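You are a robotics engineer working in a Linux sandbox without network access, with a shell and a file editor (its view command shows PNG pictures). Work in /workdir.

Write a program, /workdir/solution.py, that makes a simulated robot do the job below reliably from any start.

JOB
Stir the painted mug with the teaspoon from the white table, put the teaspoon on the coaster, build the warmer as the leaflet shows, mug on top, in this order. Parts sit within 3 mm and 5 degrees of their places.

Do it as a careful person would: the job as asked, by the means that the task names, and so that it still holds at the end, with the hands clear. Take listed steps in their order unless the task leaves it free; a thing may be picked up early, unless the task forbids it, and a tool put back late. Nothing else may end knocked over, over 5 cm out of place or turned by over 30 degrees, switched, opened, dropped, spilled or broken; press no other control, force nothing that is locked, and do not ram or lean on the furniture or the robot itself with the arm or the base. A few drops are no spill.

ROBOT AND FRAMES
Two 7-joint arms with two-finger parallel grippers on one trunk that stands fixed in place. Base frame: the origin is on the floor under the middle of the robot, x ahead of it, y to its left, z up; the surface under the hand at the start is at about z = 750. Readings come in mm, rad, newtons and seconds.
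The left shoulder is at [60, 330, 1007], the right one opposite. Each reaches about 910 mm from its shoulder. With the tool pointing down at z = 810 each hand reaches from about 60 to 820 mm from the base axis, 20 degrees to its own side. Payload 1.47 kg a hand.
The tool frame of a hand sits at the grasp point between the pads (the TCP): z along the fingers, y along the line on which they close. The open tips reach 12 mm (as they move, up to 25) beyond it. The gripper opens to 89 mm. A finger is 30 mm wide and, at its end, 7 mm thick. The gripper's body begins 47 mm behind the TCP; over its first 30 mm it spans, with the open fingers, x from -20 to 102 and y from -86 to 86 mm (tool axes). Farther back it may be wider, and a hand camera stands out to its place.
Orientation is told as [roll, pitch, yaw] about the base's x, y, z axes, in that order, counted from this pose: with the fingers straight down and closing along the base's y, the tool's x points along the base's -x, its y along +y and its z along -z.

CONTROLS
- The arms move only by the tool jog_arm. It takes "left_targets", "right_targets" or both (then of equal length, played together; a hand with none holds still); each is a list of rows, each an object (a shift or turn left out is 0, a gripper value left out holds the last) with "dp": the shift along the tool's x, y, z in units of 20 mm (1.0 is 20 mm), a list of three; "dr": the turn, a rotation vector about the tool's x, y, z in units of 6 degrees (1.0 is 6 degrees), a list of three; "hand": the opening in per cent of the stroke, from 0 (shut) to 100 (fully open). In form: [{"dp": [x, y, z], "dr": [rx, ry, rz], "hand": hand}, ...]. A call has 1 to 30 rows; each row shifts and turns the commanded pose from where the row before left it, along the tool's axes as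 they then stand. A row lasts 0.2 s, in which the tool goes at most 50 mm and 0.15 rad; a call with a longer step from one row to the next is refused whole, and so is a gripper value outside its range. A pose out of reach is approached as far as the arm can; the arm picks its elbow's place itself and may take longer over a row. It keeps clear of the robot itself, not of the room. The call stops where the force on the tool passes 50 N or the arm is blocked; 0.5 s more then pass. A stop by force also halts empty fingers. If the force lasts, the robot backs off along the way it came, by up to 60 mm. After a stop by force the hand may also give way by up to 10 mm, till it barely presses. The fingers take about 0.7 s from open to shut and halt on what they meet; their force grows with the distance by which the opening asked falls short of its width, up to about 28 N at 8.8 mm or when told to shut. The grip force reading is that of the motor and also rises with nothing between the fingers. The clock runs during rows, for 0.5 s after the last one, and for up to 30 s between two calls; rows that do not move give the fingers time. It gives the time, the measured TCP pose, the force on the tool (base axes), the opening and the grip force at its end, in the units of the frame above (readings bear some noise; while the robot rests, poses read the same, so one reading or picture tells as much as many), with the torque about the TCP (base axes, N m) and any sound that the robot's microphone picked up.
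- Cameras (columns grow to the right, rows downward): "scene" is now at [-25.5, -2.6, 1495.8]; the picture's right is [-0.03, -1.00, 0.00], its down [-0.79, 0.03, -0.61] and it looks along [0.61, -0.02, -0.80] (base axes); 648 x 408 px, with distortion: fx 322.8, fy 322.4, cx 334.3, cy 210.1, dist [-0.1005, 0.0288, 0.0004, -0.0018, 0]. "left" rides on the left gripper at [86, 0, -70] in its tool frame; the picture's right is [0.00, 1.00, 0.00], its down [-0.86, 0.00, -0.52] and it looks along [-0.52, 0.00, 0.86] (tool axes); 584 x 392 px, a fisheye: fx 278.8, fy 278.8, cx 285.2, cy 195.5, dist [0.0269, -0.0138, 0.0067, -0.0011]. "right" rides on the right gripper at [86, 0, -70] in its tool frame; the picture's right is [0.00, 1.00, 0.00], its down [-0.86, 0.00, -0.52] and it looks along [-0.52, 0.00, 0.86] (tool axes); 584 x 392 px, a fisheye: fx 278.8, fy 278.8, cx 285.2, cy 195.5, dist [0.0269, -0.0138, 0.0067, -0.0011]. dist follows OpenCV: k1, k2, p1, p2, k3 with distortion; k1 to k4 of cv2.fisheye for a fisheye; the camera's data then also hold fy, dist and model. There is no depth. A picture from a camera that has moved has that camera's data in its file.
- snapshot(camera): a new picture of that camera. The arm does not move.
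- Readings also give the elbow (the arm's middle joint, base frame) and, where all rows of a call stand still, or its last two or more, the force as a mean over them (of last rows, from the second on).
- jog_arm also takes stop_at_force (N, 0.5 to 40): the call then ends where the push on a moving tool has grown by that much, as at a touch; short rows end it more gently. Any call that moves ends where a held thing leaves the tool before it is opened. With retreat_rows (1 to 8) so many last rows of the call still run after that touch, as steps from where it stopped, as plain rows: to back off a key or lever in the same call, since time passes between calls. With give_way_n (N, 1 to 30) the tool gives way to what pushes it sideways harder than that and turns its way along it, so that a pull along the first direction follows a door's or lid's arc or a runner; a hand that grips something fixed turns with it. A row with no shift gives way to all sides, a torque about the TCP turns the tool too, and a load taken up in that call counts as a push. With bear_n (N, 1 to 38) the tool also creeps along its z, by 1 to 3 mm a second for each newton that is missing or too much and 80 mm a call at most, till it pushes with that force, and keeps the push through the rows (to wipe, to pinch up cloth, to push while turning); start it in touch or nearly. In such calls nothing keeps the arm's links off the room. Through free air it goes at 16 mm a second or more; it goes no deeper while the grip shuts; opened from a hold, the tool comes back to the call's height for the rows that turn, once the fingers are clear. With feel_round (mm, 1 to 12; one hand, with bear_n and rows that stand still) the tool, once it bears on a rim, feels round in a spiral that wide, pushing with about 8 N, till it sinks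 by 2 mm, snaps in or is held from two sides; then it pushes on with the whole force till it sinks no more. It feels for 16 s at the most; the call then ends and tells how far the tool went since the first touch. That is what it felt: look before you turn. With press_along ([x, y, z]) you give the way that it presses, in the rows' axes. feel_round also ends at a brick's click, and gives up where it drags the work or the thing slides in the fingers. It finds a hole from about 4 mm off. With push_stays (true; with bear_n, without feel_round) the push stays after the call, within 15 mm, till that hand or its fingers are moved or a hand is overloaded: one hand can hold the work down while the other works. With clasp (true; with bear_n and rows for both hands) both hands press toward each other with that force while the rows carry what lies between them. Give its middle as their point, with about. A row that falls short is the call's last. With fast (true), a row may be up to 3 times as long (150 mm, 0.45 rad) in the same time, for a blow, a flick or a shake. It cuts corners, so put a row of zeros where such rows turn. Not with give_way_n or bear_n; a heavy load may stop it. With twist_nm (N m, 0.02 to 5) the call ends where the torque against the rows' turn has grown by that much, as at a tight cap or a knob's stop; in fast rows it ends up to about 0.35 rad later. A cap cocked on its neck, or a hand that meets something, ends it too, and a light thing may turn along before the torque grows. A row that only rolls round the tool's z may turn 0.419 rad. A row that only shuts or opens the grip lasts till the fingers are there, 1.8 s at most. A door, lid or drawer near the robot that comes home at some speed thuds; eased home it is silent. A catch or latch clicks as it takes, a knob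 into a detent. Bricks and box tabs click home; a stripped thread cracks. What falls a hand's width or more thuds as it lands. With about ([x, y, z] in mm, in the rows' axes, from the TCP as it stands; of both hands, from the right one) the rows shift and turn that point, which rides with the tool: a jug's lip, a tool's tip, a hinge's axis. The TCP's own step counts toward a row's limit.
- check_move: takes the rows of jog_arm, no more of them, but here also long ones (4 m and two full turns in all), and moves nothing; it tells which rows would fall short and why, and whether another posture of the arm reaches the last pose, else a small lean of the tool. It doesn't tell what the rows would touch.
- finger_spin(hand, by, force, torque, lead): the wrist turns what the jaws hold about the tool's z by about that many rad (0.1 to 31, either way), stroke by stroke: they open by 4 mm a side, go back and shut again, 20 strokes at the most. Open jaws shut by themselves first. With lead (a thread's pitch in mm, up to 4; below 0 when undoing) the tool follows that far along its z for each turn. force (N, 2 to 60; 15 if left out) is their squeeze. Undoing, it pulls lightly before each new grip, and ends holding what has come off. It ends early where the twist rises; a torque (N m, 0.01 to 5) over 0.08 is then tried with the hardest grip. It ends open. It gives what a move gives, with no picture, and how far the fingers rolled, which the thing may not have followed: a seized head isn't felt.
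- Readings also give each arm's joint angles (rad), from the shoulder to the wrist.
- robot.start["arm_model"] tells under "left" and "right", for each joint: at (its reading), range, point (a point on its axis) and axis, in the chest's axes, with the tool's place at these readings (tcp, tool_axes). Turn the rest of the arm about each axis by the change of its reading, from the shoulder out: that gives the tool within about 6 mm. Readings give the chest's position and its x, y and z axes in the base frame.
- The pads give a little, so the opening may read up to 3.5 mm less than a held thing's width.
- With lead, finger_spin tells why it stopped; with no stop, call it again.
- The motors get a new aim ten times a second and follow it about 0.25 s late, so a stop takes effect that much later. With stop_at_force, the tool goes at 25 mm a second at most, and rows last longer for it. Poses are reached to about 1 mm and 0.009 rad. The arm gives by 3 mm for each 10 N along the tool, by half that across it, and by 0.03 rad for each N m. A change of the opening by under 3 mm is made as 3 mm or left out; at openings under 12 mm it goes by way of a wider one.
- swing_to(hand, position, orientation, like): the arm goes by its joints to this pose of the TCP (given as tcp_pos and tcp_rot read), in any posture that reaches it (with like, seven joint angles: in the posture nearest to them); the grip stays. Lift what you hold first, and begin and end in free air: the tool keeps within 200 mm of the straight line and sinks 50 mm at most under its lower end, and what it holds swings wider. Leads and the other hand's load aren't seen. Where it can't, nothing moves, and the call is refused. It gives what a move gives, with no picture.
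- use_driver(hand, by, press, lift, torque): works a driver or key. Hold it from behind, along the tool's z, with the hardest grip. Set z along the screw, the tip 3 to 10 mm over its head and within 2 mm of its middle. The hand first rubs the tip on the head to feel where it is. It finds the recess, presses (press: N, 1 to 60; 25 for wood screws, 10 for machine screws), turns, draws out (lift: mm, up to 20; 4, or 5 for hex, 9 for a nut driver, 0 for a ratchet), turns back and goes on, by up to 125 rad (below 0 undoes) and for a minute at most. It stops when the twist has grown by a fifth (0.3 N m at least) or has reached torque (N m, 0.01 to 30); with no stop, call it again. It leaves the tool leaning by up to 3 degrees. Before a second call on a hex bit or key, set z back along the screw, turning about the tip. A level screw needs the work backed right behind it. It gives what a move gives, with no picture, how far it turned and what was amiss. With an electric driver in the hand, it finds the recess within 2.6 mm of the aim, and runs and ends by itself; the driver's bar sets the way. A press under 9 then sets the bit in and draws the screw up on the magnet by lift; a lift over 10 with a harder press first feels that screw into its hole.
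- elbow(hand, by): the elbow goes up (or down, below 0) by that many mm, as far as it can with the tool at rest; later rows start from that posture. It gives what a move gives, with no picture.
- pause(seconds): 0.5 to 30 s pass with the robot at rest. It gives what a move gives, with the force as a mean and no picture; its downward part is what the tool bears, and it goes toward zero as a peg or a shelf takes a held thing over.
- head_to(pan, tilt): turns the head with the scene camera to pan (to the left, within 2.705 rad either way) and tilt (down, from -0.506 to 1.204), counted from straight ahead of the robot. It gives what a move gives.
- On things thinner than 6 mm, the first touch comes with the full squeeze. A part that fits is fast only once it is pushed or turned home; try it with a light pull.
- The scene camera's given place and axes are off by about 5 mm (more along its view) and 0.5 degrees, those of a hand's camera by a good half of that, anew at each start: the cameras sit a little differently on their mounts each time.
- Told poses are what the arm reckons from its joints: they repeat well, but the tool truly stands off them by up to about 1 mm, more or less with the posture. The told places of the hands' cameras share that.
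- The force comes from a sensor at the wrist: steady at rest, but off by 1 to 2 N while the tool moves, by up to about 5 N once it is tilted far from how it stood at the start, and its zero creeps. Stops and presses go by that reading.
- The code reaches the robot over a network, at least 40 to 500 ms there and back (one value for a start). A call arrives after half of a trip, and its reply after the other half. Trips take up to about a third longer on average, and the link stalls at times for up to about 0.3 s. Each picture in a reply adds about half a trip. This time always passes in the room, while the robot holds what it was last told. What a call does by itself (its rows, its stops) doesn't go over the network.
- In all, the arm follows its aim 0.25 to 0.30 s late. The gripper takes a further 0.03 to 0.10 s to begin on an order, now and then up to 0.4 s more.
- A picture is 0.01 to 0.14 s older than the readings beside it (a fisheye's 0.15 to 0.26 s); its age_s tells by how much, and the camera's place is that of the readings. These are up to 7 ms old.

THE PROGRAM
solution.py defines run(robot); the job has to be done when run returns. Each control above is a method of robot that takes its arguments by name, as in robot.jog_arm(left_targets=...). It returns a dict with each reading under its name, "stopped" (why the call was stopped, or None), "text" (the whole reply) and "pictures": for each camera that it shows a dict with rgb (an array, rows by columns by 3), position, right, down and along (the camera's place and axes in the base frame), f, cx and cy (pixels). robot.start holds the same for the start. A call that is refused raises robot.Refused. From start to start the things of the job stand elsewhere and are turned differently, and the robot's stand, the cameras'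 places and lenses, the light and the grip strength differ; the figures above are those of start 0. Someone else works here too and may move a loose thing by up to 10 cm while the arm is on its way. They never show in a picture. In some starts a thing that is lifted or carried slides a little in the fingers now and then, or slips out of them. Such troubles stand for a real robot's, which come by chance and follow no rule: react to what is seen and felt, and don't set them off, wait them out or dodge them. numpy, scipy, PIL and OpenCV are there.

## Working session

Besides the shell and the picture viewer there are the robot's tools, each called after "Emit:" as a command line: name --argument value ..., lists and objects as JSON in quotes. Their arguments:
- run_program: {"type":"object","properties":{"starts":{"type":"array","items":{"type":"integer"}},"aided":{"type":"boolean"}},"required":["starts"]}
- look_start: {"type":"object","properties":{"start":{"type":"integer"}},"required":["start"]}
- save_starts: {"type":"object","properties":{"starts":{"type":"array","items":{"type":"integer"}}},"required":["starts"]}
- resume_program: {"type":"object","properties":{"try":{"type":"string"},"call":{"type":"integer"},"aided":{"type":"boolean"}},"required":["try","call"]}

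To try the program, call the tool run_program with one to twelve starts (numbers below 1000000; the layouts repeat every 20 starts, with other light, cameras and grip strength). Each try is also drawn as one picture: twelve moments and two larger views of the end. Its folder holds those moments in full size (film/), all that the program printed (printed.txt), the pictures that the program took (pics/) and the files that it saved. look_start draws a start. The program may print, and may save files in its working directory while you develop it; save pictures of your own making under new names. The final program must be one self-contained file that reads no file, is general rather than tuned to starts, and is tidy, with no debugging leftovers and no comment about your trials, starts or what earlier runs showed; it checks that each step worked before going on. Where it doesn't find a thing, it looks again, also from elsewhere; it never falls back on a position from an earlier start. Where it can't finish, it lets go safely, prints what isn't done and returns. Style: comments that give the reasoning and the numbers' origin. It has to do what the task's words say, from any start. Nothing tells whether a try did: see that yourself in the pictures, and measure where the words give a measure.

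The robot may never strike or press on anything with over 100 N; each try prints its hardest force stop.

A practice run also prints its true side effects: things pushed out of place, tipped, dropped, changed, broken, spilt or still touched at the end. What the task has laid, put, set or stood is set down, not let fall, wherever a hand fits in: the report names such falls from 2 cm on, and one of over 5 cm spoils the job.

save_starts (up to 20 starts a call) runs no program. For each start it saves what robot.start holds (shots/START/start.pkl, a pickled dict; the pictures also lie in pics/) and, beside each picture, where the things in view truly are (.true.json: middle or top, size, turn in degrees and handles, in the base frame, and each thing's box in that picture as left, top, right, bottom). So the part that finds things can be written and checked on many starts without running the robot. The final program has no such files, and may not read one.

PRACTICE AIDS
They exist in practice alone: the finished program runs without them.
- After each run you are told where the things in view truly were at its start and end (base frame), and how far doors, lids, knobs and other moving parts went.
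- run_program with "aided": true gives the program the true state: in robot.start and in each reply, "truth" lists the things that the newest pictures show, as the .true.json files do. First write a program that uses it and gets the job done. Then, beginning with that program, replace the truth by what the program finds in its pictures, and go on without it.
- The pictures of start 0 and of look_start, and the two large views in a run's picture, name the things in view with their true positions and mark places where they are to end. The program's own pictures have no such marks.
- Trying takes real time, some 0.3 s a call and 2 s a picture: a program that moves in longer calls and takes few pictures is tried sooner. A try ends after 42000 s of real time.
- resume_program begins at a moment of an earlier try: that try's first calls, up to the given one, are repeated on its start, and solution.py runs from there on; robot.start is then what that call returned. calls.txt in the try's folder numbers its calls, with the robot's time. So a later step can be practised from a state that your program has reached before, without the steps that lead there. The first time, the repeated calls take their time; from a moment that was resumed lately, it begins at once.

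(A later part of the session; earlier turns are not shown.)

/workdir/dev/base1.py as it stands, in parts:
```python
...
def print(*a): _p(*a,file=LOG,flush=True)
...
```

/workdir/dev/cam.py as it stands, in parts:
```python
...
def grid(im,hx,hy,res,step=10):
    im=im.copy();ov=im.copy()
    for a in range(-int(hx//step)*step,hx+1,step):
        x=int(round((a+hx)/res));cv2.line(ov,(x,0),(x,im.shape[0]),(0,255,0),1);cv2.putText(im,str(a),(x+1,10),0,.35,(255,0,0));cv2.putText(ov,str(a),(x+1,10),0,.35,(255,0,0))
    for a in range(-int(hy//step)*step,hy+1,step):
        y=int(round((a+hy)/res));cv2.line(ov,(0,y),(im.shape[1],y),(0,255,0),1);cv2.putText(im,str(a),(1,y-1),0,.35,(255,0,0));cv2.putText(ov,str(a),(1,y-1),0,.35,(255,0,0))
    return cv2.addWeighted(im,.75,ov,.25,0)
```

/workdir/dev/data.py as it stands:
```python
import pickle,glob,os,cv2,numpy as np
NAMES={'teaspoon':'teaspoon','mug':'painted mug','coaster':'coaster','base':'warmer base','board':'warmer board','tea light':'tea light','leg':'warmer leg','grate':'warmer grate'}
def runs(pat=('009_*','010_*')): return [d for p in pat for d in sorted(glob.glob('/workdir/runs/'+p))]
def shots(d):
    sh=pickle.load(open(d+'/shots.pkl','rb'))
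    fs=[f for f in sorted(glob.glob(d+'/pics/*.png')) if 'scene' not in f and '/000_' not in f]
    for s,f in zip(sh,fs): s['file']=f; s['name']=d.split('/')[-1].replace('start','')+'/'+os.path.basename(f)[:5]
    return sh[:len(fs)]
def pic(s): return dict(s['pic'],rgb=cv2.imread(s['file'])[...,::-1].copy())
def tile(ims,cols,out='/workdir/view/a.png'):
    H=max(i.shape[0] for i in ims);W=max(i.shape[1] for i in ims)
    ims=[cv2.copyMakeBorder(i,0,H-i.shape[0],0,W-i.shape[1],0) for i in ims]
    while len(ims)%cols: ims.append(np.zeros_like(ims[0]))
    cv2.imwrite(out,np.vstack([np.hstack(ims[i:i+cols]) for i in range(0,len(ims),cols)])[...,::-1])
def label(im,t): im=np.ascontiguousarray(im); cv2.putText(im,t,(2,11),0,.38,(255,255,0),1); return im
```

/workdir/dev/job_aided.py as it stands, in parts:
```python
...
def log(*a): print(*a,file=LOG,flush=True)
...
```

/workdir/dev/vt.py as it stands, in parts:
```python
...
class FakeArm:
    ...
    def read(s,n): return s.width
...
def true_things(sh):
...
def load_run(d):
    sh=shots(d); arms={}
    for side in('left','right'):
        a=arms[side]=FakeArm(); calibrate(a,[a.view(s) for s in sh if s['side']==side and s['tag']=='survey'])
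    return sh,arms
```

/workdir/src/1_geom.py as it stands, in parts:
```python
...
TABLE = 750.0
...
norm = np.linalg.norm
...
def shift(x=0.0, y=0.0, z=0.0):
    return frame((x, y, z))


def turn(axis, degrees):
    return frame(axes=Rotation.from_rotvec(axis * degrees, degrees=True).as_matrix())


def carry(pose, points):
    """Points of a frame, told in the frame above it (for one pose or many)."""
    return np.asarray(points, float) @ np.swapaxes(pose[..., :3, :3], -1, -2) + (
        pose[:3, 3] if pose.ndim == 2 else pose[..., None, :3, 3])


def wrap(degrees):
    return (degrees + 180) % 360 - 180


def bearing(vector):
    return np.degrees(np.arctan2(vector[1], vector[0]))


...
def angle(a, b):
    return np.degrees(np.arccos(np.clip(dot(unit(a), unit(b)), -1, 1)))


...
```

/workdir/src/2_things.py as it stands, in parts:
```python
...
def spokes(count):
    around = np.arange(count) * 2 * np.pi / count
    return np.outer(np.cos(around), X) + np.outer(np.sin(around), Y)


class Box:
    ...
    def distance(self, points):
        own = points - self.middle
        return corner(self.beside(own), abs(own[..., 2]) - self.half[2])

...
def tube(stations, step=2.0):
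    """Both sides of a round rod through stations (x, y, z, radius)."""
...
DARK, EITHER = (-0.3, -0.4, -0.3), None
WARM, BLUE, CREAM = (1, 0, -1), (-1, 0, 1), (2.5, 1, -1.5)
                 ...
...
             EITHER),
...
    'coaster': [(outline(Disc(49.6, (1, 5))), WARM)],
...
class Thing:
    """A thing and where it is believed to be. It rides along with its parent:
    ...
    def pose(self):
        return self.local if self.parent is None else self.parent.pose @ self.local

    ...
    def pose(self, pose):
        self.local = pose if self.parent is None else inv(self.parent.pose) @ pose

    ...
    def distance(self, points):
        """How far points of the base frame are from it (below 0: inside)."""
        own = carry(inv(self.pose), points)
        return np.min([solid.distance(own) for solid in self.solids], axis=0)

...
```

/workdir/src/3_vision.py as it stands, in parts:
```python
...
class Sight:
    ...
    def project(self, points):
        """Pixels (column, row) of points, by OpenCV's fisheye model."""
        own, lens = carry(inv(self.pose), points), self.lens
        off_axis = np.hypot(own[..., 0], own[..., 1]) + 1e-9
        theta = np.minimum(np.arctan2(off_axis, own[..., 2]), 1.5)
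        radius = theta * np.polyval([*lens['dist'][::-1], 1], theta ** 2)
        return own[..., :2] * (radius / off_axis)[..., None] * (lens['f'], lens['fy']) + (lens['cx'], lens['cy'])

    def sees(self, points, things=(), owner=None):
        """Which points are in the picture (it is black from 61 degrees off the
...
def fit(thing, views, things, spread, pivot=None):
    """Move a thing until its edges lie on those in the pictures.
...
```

View /workdir/view/a.png

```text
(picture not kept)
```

```bash
cd /workdir && python3 - <<'E'
p='/workdir/src/2_things.py'; s=open(p).read()
s=s.replace("for spoke in spokes(90)], 3), BLUE)],","""for spoke in spokes(90)], 4), BLUE),
            (tube([(44, 0, 88, 6), (53, 0, 91.5, 5.8), (64, 0, 87, 5.5), (71, 0, 77, 5.3), (72.5, 0, 65, 5)], 1.5),
             EITHER),
            (tube([(70, 0, 86, 5), (74, 0, 78, 4.8), (75, 0, 70, 4)], 1), BLUE)],""")
open(p,'w').write(s)
E
cat >> src/3_vision.py <<'E'


def ramp(value, low, high):
    return np.clip((value - low) / (high - low), 0, 1)


def warmth(rgb):
    return np.log((rgb[..., 0] + 0.03) / (rgb[..., 2] + 0.03))


# How much each pixel looks like a material, 0 to 1. Against the table, wood and
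# cork have a warmth of about 0.7, wax of 0.12 and the mug's rim of -0.7.

def wood(rgb):
    return ramp(warmth(rgb), 0.15, 0.4)


def wax(rgb):
    return ramp(warmth(rgb), 0.02, 0.1) * ramp(warmth(rgb), 0.35, 0.22) * ramp(rgb[..., 1], 0.5, 0.65)


def blue(rgb):
    return ramp(warmth(rgb), -0.05, -0.35)


def dark(rgb):
    return ramp(rgb[..., 0], 0.7, 0.5) * (1 - wood(rgb) / 2)


def black(rgb):
    return ramp(rgb[..., 0], 0.5, 0.3) * (1 - wood(rgb))


def steel(rgb):
    """Polished steel mirrors the room, so it is lighter or darker than what it lies on."""
    grey = np.clip(120 * rgb[..., 1], 0, 255).astype(np.uint8)
    ground = cv2.medianBlur(grey, 41).astype(np.float32) + 1
    return ramp(abs(grey / ground - 1), 0.04, 0.2)


# For the search: the height and material that stand out, the turns that give
# different outlines, and the turns that only the edge fit can tell apart.
LOOKS = {
    'base': (14, wood, range(0, 90, 6), [0]),
    'coaster': (4, wood, [0], [0]),
    'board': (10, dark, range(0, 180, 5), [0, 180]),
    'grate': (10, black, range(0, 90, 6), [0, 90]),
    'mug': (102, blue, [0], range(0, 360, 15)),
    'tea light': (25, wax, [0], [0]),
    'teaspoon': (7, steel, range(0, 360, 4), [0]),
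    'leg': (6, steel, range(0, 180, 8), [0, 180]),
}
CELL = 2.0


def top_view(views, height, material, low, high):
    """The material's likeness on a level plane between two corners, as a mean of
    all views that see a spot; near views count most."""
    counts = np.ceil(np.subtract(high, low) / (5 * CELL)).astype(int)
    spots = np.append(low, height) + 5 * CELL * (np.mgrid[:counts[0], :counts[1], :1].T[0].swapaxes(0, 1) + (0.4, 0.4, 0))

    def finer(grid):
        return cv2.resize(grid.astype(np.float32), None, fx=5, fy=5)

    total, weights = 0.0, 1e-4
    for view in views:
        seen = finer(view.sees(spots.reshape(-1, 3)).reshape(counts)) > 0.99
        weight = seen * finer((300 / norm(spots - view.pose[:3, 3], axis=2)) ** 4)
        total += weight * cv2.remap(material(view.rgb), finer(view.project(spots)), None, cv2.INTER_LINEAR)
        weights += weight
    return total / weights


def likely_poses(thing, views, lying, low, high):
    """The few places where a top view best matches the thing's footprint, as it
    is when it lies in the pose `lying`: a list of (match, pose)."""
    height, material, turns, _ = LOOKS[thing.kind]
    top = top_view(views, TABLE + height, material, low, high)
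    size = int((norm(carry(lying, thing.skin)[:, :2], axis=1).max() + 12) / CELL)
    spots = CELL * np.moveaxis(np.mgrid[-size:size + 1, -size:size + 1, :1], 0, -1)[:, :, 0]
    matches = []
    for degrees in turns:
        if thing.kind == 'mug':
            outside = abs(norm(spots, axis=2) - 39.5) - 1.5     # only its rim is blue
        else:
            outside = Thing(thing.kind, turn(Z, degrees) @ lying).distance(spots + 2.5 * Z)
        inside, round_it = outside < 0, (outside > 3) & (outside < 10)
        matches.append(cv2.filter2D(top, -1, inside / inside.sum() - round_it / round_it.sum()))
    best, which = np.max(matches, axis=0), np.argmax(matches, axis=0)
    peaks = np.argwhere((best == ndimage.maximum_filter(best, 21)) & (best > max(0.2, 0.7 * best.max())))
    return [(best[i, j], shift(low[0] + CELL * i, low[1] + CELL * j, TABLE) @ turn(Z, turns[which[i, j]]) @ lying)
            for i, j in sorted(peaks, key=lambda peak: -best[tuple(peak)])[:3]]
E
cat > /tmp/s1.py <<'E'
exec(open('/workdir/dev/vt.py').read())
import collections
kinds=sys.argv[1:]; R=collections.defaultdict(list); tm=collections.Counter()
for d in runs():
    sh,arms=load_run(d); S=[s for s in sh if s['tag']=='survey']; vs=[arms[s['side']].view(s) for s in S]
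    TT={t.kind:t for s in S for t in true_things(s)[0]}
    for k in kinds:
        t0=time.time(); th=Thing(k); C=likely_poses(th,vs,np.eye(4),(200,-700),(900,560)); out=[]
        for m,P in C:
            for a in LOOKS[k][3]:
                th.pose=P@turn(Z,a)@shift(z={'grate':16,'tea light':5}.get(k,0))
                sc=fit(th,vs,[t for t in TT.values() if t.kind=='mug'!=k],(3,3,4,12,12,0) if k=='tea light' else (3,3,1,0,0,5),th.pose@shift(z=21) if k=='tea light' else None)
                e=norm((carry(th.pose,(0,0,11))-TT[k].centre) if k=='tea light' else th.place-TT[k].place); dy=bearing(th.pose[:3,0])-bearing(TT[k].pose[:3,0]); n={'base':4,'grate':2}.get(k,1); dy=wrap(dy*n)/n
                if k=='coaster': dy=0
                if k=='tea light': dy=angle(th.pose[:3,2],Z)-TT[k].tilt
                out.append((e<6 and abs(dy)<8,m,sc,e,dy))
        g=max([o for o in out if o[0]] or [(0,0,0,99,99)],key=lambda o:o[2]); b=max([o for o in out if not o[0]] or [(0,0,0,0,0)],key=lambda o:o[2])
        R[k].append([*g[1:],*b[1:3]]); tm[k]+=time.time()-t0
        if g[2]<b[2]+.03: print(d[-11:],k,np.array(g[1:]),np.array(b[1:]))
for k in kinds: r=np.array(R[k]); print(k,'%.1fs'%(tm[k]/len(r)),'min match/score',r[:,:2].min(0),'max err',abs(r[:,2:4]).max(0),'worst false',r[:,4:].max(0),'margin',(r[:,1]-r[:,5]).min().round(2))
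E
python3 /tmp/s1.py base coaster board grate mug "tea light" teaspoon
```

```text
010_start10 board [ 0  0 99 99] [  0.59   0.28 516.58  89.88]
/010_start9 teaspoon [ 0  0 99 99] [  0.61   0.47 454.58 -24.49]
base 0.7s min match/score [0.77 0.81] max err [3.47 0.58] worst false [0.63 0.28] margin 0.62
coaster 0.2s min match/score [0.95 0.87] max err [3.41 0.  ] worst false [0. 0.] margin 0.87
board 1.3s min match/score [0. 0.] max err [99. 99.] worst false [0.66 0.39] margin -0.28
grate 0.8s min match/score [0.58 0.55] max err [3.67 0.38] worst false [0.85 0.67] margin 0.04
mug 2.5s min match/score [0.51 0.55] max err [3.04 2.13] worst false [0.71 0.67] margin 0.04
tea light 0.2s min match/score [0.57 0.79] max err [5.45 3.63] worst false [0.67 0.73] margin 0.25
teaspoon 1.3s min match/score [0. 0.] max err [99. 99.] worst false [0.73 0.71] margin -0.47
```

```bash
cd /workdir && ls -la . src dev old runs && wc -l src/* dev/*
```

```text
.:
total 84
drwxr-xr-x 10 agent agent  4096 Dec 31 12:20 .
drwxr-xr-x 22 root  root   4096 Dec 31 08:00 ..
drwxr-xr-x  2 agent agent  4096 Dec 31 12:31 dev
drwxr-xr-x  2 agent agent  4096 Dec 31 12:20 old
drwxr-xr-x  2 agent agent  4096 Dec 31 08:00 pics
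drwxr-xr-x 28 agent agent  4096 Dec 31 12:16 runs
drwxr-xr-x 22 agent agent  4096 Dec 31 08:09 shots
-rw-r--r--  1 agent agent 34767 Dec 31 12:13 solution.py
drwxr-xr-x  2 agent agent  4096 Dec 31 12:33 src
drwxr-xr-x  3 agent agent  4096 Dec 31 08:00 start0
drwxr-xr-x  2 agent agent  4096 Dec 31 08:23 view

dev:
total 60
drwxr-xr-x  2 agent agent 4096 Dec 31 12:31 .
drwxr-xr-x 10 agent agent 4096 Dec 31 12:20 ..
-rw-r--r--  1 agent agent 1598 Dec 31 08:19 base0.py
-rw-r--r--  1 agent agent 3411 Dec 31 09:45 base1.py
-rw-r--r--  1 agent agent 1681 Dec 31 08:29 cam.py
-rw-r--r--  1 agent agent 1145 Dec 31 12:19 data.py
-rw-r--r--  1 agent agent 1206 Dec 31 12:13 exp.py
-rw-r--r--  1 agent agent 9711 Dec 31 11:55 job_aided.py
-rwxr-xr-x  1 agent agent  164 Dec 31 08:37 log.sh
-rw-r--r--  1 agent agent  828 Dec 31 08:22 mont.py
-rw-r--r--  1 agent agent 1582 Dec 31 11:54 plantest.py
-rw-r--r--  1 agent agent  667 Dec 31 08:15 summ.py
-rw-r--r--  1 agent agent 2539 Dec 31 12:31 vt.py

old:
total 36
drwxr-xr-x  2 agent agent 4096 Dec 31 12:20 .
drwxr-xr-x 10 agent agent 4096 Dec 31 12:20 ..
-rw-r--r--  1 agent agent 3808 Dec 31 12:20 1_geom.py
-rw-r--r--  1 agent agent 3323 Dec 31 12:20 2_things.py
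-rw-r--r--  1 agent agent 7711 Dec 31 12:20 4_arm.py
-rw-r--r--  1 agent agent 8998 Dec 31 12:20 5_plan.py

runs:
total 112
drwxr-xr-x 28 agent agent 4096 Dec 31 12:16 .
drwxr-xr-x 10 agent agent 4096 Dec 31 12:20 ..
drwxr-xr-x  4 agent agent 4096 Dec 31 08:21 002_start0
drwxr-xr-x  4 agent agent 4096 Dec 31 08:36 003_start0
drwxr-xr-x  4 agent agent 4096 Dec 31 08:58 004_start0
drwxr-xr-x  4 agent agent 4096 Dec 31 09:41 005_start0
drwxr-xr-x  4 agent agent 4096 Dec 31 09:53 006_start0
drwxr-xr-x  4 agent agent 4096 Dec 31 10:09 007_start0
drwxr-xr-x  4 agent agent 4096 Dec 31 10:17 008_start0
drwxr-xr-x  4 agent agent 4096 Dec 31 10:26 009_start1
drwxr-xr-x  4 agent agent 4096 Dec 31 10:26 009_start2
drwxr-xr-x  4 agent agent 4096 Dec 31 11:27 009_start3
drwxr-xr-x  4 agent agent 4096 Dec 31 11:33 009_start4
drwxr-xr-x  4 agent agent 4096 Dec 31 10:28 009_start5
drwxr-xr-x  4 agent agent 4096 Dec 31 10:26 009_start6
drwxr-xr-x  4 agent agent 4096 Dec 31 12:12 010_start10
drwxr-xr-x  4 agent agent 4096 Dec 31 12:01 010_start11
drwxr-xr-x  4 agent agent 4096 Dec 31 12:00 010_start12
drwxr-xr-x  4 agent agent 4096 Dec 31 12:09 010_start13
drwxr-xr-x  4 agent agent 4096 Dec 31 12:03 010_start14
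drwxr-xr-x  4 agent agent 4096 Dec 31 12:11 010_start17
drwxr-xr-x  4 agent agent 4096 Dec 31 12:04 010_start19
drwxr-xr-x  4 agent agent 4096 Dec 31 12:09 010_start21
drwxr-xr-x  4 agent agent 4096 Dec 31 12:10 010_start25
drwxr-xr-x  4 agent agent 4096 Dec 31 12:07 010_start7
drwxr-xr-x  4 agent agent 4096 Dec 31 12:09 010_start8
drwxr-xr-x  4 agent agent 4096 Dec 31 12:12 010_start9
drwxr-xr-x  4 agent agent 4096 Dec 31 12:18 011_start11

src:
total 56
drwxr-xr-x  2 agent agent  4096 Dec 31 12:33 .
drwxr-xr-x 10 agent agent  4096 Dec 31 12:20 ..
-rw-r--r--  1 agent agent  3531 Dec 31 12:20 1_geom.py
-rw-r--r--  1 agent agent 11608 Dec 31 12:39 2_things.py
-rw-r--r--  1 agent agent 10129 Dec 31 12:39 3_vision.py
-rw-r--r--  1 agent agent  7711 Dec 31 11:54 4_arm.py
-rw-r--r--  1 agent agent  8998 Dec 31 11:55 5_plan.py
  110 src/1_geom.py
  251 src/2_things.py
  213 src/3_vision.py
  166 src/4_arm.py
  175 src/5_plan.py
   30 dev/base0.py
   61 dev/base1.py
   28 dev/cam.py
   15 dev/data.py
   20 dev/exp.py
  159 dev/job_aided.py
    3 dev/log.sh
   17 dev/mont.py
   21 dev/plantest.py
   11 dev/summ.py
   48 dev/vt.py
 1328 total
```

```bash
cd /workdir && cat src/1_geom.py src/2_things.py
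```

```text
"""Stir the mug, lay the teaspoon on the coaster, build the mug warmer.

The leaflet's steps: (1) the base, (2) the tea light into its pocket, (3) four
legs, pins up, into its sockets, (4) the grate, tabs up, onto the pins, (5) the
mug onto the middle of the grate, its handle running the way the tabs run.

Things are found by colour in top views and then measured by fitting their
edges in the hand cameras' pictures. For every thing that is carried, the arm,
the grip and the final turn are chosen together, by reach and by clearance.
Lengths are in mm, angles in degrees, forces in N; poses are 4 x 4 matrices.
"""
import functools
import itertools

import cv2
import numpy as np
from scipy import ndimage
from scipy.interpolate import CubicSpline
from scipy.spatial import ConvexHull
from scipy.spatial.transform import Rotation

TABLE = 750.0
X, Y, Z = np.eye(3)
inv = np.linalg.inv
norm = np.linalg.norm


class Trouble(Exception):
    """A step went wrong; it may be tried again after a fresh look."""


# ------------------------------------------------------------------ geometry

def frame(position=(0, 0, 0), axes=None):
    pose = np.eye(4)
    pose[:3, 3] = position
    if axes is not None:
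        pose[:3, :3] = axes
    return pose


def shift(x=0.0, y=0.0, z=0.0):
    return frame((x, y, z))


def turn(axis, degrees):
    return frame(axes=Rotation.from_rotvec(axis * degrees, degrees=True).as_matrix())


def carry(pose, points):
    """Points of a frame, told in the frame above it (for one pose or many)."""
    return np.asarray(points, float) @ np.swapaxes(pose[..., :3, :3], -1, -2) + (
        pose[:3, 3] if pose.ndim == 2 else pose[..., None, :3, 3])


def wrap(degrees):
    return (degrees + 180) % 360 - 180


def bearing(vector):
    return np.degrees(np.arctan2(vector[1], vector[0]))


def unit(vectors):
    return vectors / (norm(vectors, axis=-1, keepdims=True) + 1e-9)


def dot(a, b):
    return np.sum(a * b, axis=-1)


def angle(a, b):
    return np.degrees(np.arccos(np.clip(dot(unit(a), unit(b)), -1, 1)))


def gap(a, b):
    """Distance and angle between two poses."""
    return (norm(a[:3, 3] - b[:3, 3]),
            np.degrees(Rotation.from_matrix(a[:3, :3].T @ b[:3, :3]).magnitude()))


def raised(pose, height):
    return shift(z=height) @ pose


def aim(heading, tilt):
    """The tool pointing down, its camera on the side `heading`; `tilt` swings
    the fingers to that side, which brings the camera on top."""
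    return turn(Z, heading) @ turn(Y, -tilt) @ np.diag([1.0, -1.0, -1.0, 1.0])


def heading_of(pose):
    return bearing(pose[:3, 1]) + 90


def line(start, end, step=40.0, spin=7.5, long_way=False):
    """Poses after `start` up to `end`, within a row's limits (50 mm, 8.6 deg).
    Heading and tilt change apart, so that a level load stays level."""
    swing = wrap(heading_of(end) - heading_of(start))
    if long_way:
        swing -= np.copysign(360, swing)
    rest = Rotation.from_matrix((inv(start) @ turn(Z, -swing) @ end)[:3, :3]).as_rotvec(degrees=True)
    way = end[:3, 3] - start[:3, 3]
    count = max(1, int(np.ceil(max(norm(way) / step, (abs(swing) + norm(rest)) / spin) - 1e-6)))
    part = np.arange(1, count + 1)[:, None] / count
    poses = np.tile(np.eye(4), (count, 1, 1))
    poses[:, :3, 3] = start[:3, 3] + part * way
    poses[:, :3, :3] = (Rotation.from_rotvec(part * swing * Z, degrees=True).as_matrix() @ start[:3, :3]
                        @ Rotation.from_rotvec(part * rest, degrees=True).as_matrix())
    return list(poses)


# -------------------------------------------------------------------- shapes

def corner(a, b):
    """Signed distance from a right-angled corner, given those from its sides."""
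    return np.hypot(np.maximum(a, 0), np.maximum(b, 0)) + np.minimum(np.maximum(a, b), 0)


def spokes(count):
    around = np.arange(count) * 2 * np.pi / count
    return np.outer(np.cos(around), X) + np.outer(np.sin(around), Y)


class Box:
    """A block, given by its ranges along x, y and z."""

    def __init__(self, xs, ys, zs):
        ranges = np.array([xs, ys, zs], float)
        self.middle, self.half = ranges.mean(1), np.ptp(ranges, axis=1) / 2

    def girth(self, step):
        """Points round it at half its height, and the normals there."""
        points, normals = [], []
        for out, along in ((X, Y), (-X, Y), (Y, X), (-Y, X)):
            for part in np.linspace(-1, 1, int(2 * self.half @ along / step) + 2):
                points.append(self.middle + (out + part * along) * self.half)
                normals.append(out)
        return np.array(points), np.array(normals)

    def skin(self, step):
        levels = np.linspace(-1, 1, int(2 * self.half[2] / step) + 2) * self.half[2]
        ring = np.vstack([self.girth(step)[0], self.middle])
        return np.unique(np.vstack([ring + level * Z for level in levels]), axis=0)

    def beside(self, own):
        return corner(abs(own[..., 0]) - self.half[0], abs(own[..., 1]) - self.half[1])

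    def distance(self, points):
        own = points - self.middle
        return corner(self.beside(own), abs(own[..., 2]) - self.half[2])

    def blocks(self, starts, ways, margin):
        """Which of the straight ways lead through it."""
        own, half = starts - self.middle, self.half + margin
        ends = (np.array([-half, half])[:, None] - own) / (ways + 1e-9)
        enter, leave = np.maximum(ends.min(0).max(1), 0), np.minimum(ends.max(0).min(1), 1)
        nearest = np.clip(-dot(own[:, :2], ways[:, :2]) / (dot(ways[:, :2], ways[:, :2]) + 1e-9), enter, leave)
        return (enter < leave) & (self.beside(own + nearest[:, None] * ways) < margin + 0.01)


class Disc(Box):
    """An upright cylinder."""

    def __init__(self, radius, zs, x=0.0, y=0.0):
        super().__init__((x - radius, x + radius), (y - radius, y + radius), zs)

    def girth(self, step):
        normals = spokes(max(12, int(2 * np.pi * self.half[0] / step)))
        return self.middle + self.half[0] * normals, normals

    def beside(self, own):
        return np.hypot(own[..., 0], own[..., 1]) - self.half[0]


# An edge is a function of the eye's place. It gives points on the edge and, for
# each, the way out of the shape, at right angles to the line of sight.

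def outwards(points, tangents, normals, eye):
    across = unit(np.cross(tangents, points - eye))
    return points, across * np.sign(dot(across, normals))[:, None]


def rim(shape, step=2.0):
    """The edge round a shape's top face."""
    points, normals = shape.girth(step)
    return lambda eye: outwards(points + shape.half * Z, np.cross(Z, normals), normals, eye)


def outline(shape, step=3.0):
    """The edges between a face that the eye sees and one that it doesn't."""
    ring, normals = shape.girth(step)
    edges = [(point + end * shape.half, normal, end) for point, normal in zip(ring, normals) for end in (Z, -Z)]
    if not isinstance(shape, Disc):
        edges += [(shape.middle + (a + b) * shape.half + level * Z, a, b) for a in (X, -X) for b in (Y, -Y)
                  for level in np.arange(step / 2 - shape.half[2], shape.half[2], step)]
    points, one, other = map(np.array, zip(*edges))

    def seen_from(eye):
        on = dot(one, eye - points) * dot(other, eye - points) < 0
        return outwards(points[on], np.cross(one, other)[on], (one + other)[on], eye)
    return seen_from


def tube(stations, step=2.0):
    """Both sides of a round rod through stations (x, y, z, radius)."""
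    stations = np.array(stations, float)
    run = np.append(0, np.cumsum(norm(np.diff(stations[:, :3], axis=0), axis=1)))
    rod = np.array([np.interp(np.arange(step / 2, run[-1], step), run, column) for column in stations.T]).T

    def seen_from(eye):
        across = unit(np.cross(np.gradient(rod[:, :3], axis=0), rod[:, :3] - eye))
        return np.vstack([rod[:, :3] + side * rod[:, 3:] * across for side in (1, -1)]), np.vstack([across, -across])
    return seen_from


def loop(half, step=2.0):
    """A smooth closed edge, given by points of its half with y >= 0, from +x to -x."""
    half = np.array(half, float)
    corners = np.vstack([half, half[-2::-1] * (1, -1, 1)])
    run = np.append(0, np.cumsum(norm(np.diff(corners, axis=0), axis=1)))
    curve, at = CubicSpline(run, corners, bc_type='periodic'), np.arange(0, run[-1], step)
    return lambda eye: outwards(curve(at), curve(at, 1), np.cross(curve(at, 1), Z), eye)


# -------------------------------------------------------------------- things
# Sizes were measured in rectified close-ups. A thing's frame has its origin in
# the middle of its underside, z up; x points to the spoon's bowl, to the mug's
# handle, along the grate's tabs, and on the board from the rack to the grate.

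SOCKETS = [(43, 43), (43, -43), (-43, -43), (-43, 43)]      # also the grate's holes
VENTS = [(0, 0), (20, 0), (-20, 0), (0, 20), (0, -20)]
RACK_HOLES = [(-88, 6), (-88, 42), (-48, 6), (-48, 42)]
BASE_TOP, BASE_FLOOR = 18.0, 4.0    # the pocket and the sockets are equally deep
BOARD_TOP, RACK_TOP, RAIL_TOP = 8.0, 24.0, 16.0
LEG_SHOULDER, LEG_TOP = 62.0, 70.0
PLATE = 3.0                         # the grate's thickness
COASTER_TOP = 6.0
MUG_RIM, MUG_FLOOR, MUG_RADIUS = 103.0, 7.0, 40.5
BOWL = np.array([47.0, 0.0, 6.0])   # middle of the spoon's bowl, 23 mm behind its tip

SOLIDS = {
    'teaspoon': [Box((-70, 26), (-4, 4), (0, 12)), Box((26, 70), (-13, 13), (0, 14))],
    'mug': [Disc(MUG_RADIUS, (0, MUG_RIM)), Box((38, 78), (-7, 7), (25, 97))],
    'coaster': [Disc(50, (0, COASTER_TOP))],
    'base': [Box((-56, 56), (-56, 56), (0, BASE_TOP))],
    'board': [Box((-105, 105), (-60, 60), (0, BOARD_TOP)), Box((-101, -35), (-8, 56), (BOARD_TOP, RACK_TOP))],
    'tea light': [Disc(19, (0, 21))],
    'leg': [Disc(6, (0, LEG_SHOULDER)), Disc(2.5, (LEG_SHOULDER, LEG_TOP))],
    'grate': [Box((-55, 55), (-55, 55), (0, PLATE))] + [Box((-30, 30), (52 * y, 55 * y), (0, 18)) for y in (1, -1)],
}

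# How the inside of an edge differs from its outside: weights for red, green and
# blue. Polished metal and through holes may look darker or lighter.
DARK, EITHER = (-0.3, -0.4, -0.3), None
WARM, BLUE, CREAM = (1, 0, -1), (-1, 0, 1), (2.5, 1, -1.5)

EDGES = {   # where they differ from the solids, it is by bevels
    'teaspoon': [(tube([(-68, 0, 1, 3.7), (-48, 0, 1.8, 3.9), (-20, 0, 7.5, 2.4), (10, 0, 12.5, 1.3), (24, 0, 11, 1.7)]),
                  EITHER),
                 (loop([(69.5, 0, 11), (63, 8.7, 11), (45, 13.8, 9.5), (31, 8.5, 10), (27, 0, 10)]), EITHER)],
    'mug': [(tube([(*(39.5 * spoke[:2]), 102, 1.4) for spoke in spokes(90)], 4), BLUE),
            (tube([(44, 0, 88, 6), (53, 0, 91.5, 5.8), (64, 0, 87, 5.5), (71, 0, 77, 5.3), (72.5, 0, 65, 5)], 1.5),
             EITHER),
            (tube([(70, 0, 86, 5), (74, 0, 78, 4.8), (75, 0, 70, 4)], 1), BLUE)],
    'coaster': [(outline(Disc(49.6, (1, 5))), WARM)],
    'base': [(outline(Box((-55.8, 55.8), (-55.8, 55.8), (1.2, BASE_TOP))), DARK), (rim(Disc(20, (0, BASE_TOP)), 3), DARK)]
            + [(rim(Disc(6.15, (0, BASE_TOP), *socket), 1.2), DARK) for socket in SOCKETS],
    'board': [(outline(Box((-104.5, 104.5), (-58.5, 59.5), (0, 7)), 5), DARK), (outline(SOLIDS['board'][1], 2), WARM)],
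    'tea light': [(rim(Disc(18.6, (0, 21)), 1.2), CREAM)],
    'leg': [(tube([(0, 0, 1, 6), (0, 0, LEG_SHOULDER, 6)]), EITHER), (outline(SOLIDS['leg'][0], 1.5), EITHER),
            (tube([(0, 0, LEG_SHOULDER, 2.5), (0, 0, LEG_TOP, 2.5)], 1), EITHER)],
    'grate': [(outline(solid), DARK) for solid in SOLIDS['grate']]
             + [(rim(Disc(3.9, (0, PLATE / 2), *hole)), EITHER) for hole in SOCKETS]
             + [(rim(Disc(4.5, (0, PLATE / 2), *hole)), EITHER) for hole in VENTS],
}


class Thing:
    """A thing and where it is believed to be. It rides along with its parent:
    the board or base it sits in, or the hand that holds it."""

    def __init__(self, kind, pose=None, parent=None, solids=None):
        self.kind, self.local, self.parent = kind, pose, parent
        self.solids, self.edges = solids or SOLIDS[kind], EDGES.get(kind)

    @property
    def pose(self):
        return self.local if self.parent is None else self.parent.pose @ self.local

    @pose.setter
    def pose(self, pose):
        self.local = pose if self.parent is None else inv(self.parent.pose) @ pose

    @property
    def place(self):
        return self.pose[:3, 3]

    def skin(self):
        """Points on its surface, in its own frame."""
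        return np.vstack([solid.skin(20) for solid in self.solids])

    def ride_on(self, parent):
        pose = self.pose
        self.parent = parent
        self.pose = pose

    def distance(self, points):
        """How far points of the base frame are from it (below 0: inside)."""
        own = carry(inv(self.pose), points)
        return np.min([solid.distance(own) for solid in self.solids], axis=0)

    def hides(self, points, eye, margin):
        own = carry(inv(self.pose), np.vstack([eye, points]))
        return np.any([solid.blocks(own[1:], own[0] - own[1:], margin) for solid in self.solids], axis=0)


# ---------------------------------------------------------------------- hand

STROKE = 89.0


def tip_reach(opening):
    """How far the tips stand beyond the TCP (felt against the table)."""
    return np.interp(opening, [0, 25, 40, 60, 81, 89], [25, 25.2, 24.4, 21.7, 15.5, 12.7])


def fingers(opening):
    half, tip = opening / 2, tip_reach(opening)
    return [Box((-15, 15), (side * half, side * (half + thick)), (tip - 50, tip - short))
            for thick, short in ((7, 0), (14, 15)) for side in (1, -1)]


def finger_edges(opening):
    """The edges of the open fingers that their own camera sees against the table."""
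    runs = [((15, 7.6, -14), (15, 7.6, -3.5), Y), ((15, 2.5, -2), (15, 6, -2), Z),            # the finger's end
            ((11, 0, -2.1), (-11, 0, -2.1), -Y), ((-14.1, 0, -6), (-14.1, 0, -32), -Y)]         # its pad
    one = np.array([(point + (0, opening / 2, tip_reach(opening)), np.subtract(b, a), out)
                    for a, b, out in runs for point in np.linspace(a, b, 12)])
    return lambda eye: outwards(*np.vstack([one, one * (1, -1, 1)]).swapaxes(0, 1), eye)


def knuckles(opening):
    """The links from the fingers to the gripper's body, and that body's front."""
    half, root = opening / 2, tip_reach(opening) - 36
    return [Box((-15, 15), (side * inner, side * outer), (-62, reach)) for side in (1, -1)
            for inner, outer, reach in ((half + 5, half + 24, root), (half + 15, 53 + 0.36 * opening, root - 14))
            ] + [Box((-34, 34), (-50, 50), (-150, -75)), Box((-21, 21), (-50, 50), (-75, -47))]


@functools.lru_cache
def finger_points(opening):
    return np.vstack([part.skin(13) for part in fingers(opening)])


@functools.lru_cache
def body_points(opening):
    """The hand behind its fingers, as measured in the other hand's pictures."""
    back, camera = Box((-56, -36), (-25, 25), (-118, -72)), Box((78, 108), (-13, 13), (-92, -62))
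    return np.vstack([part.skin(35) for part in knuckles(opening) + [back, camera, Disc(48, (-280, -180))]])
```

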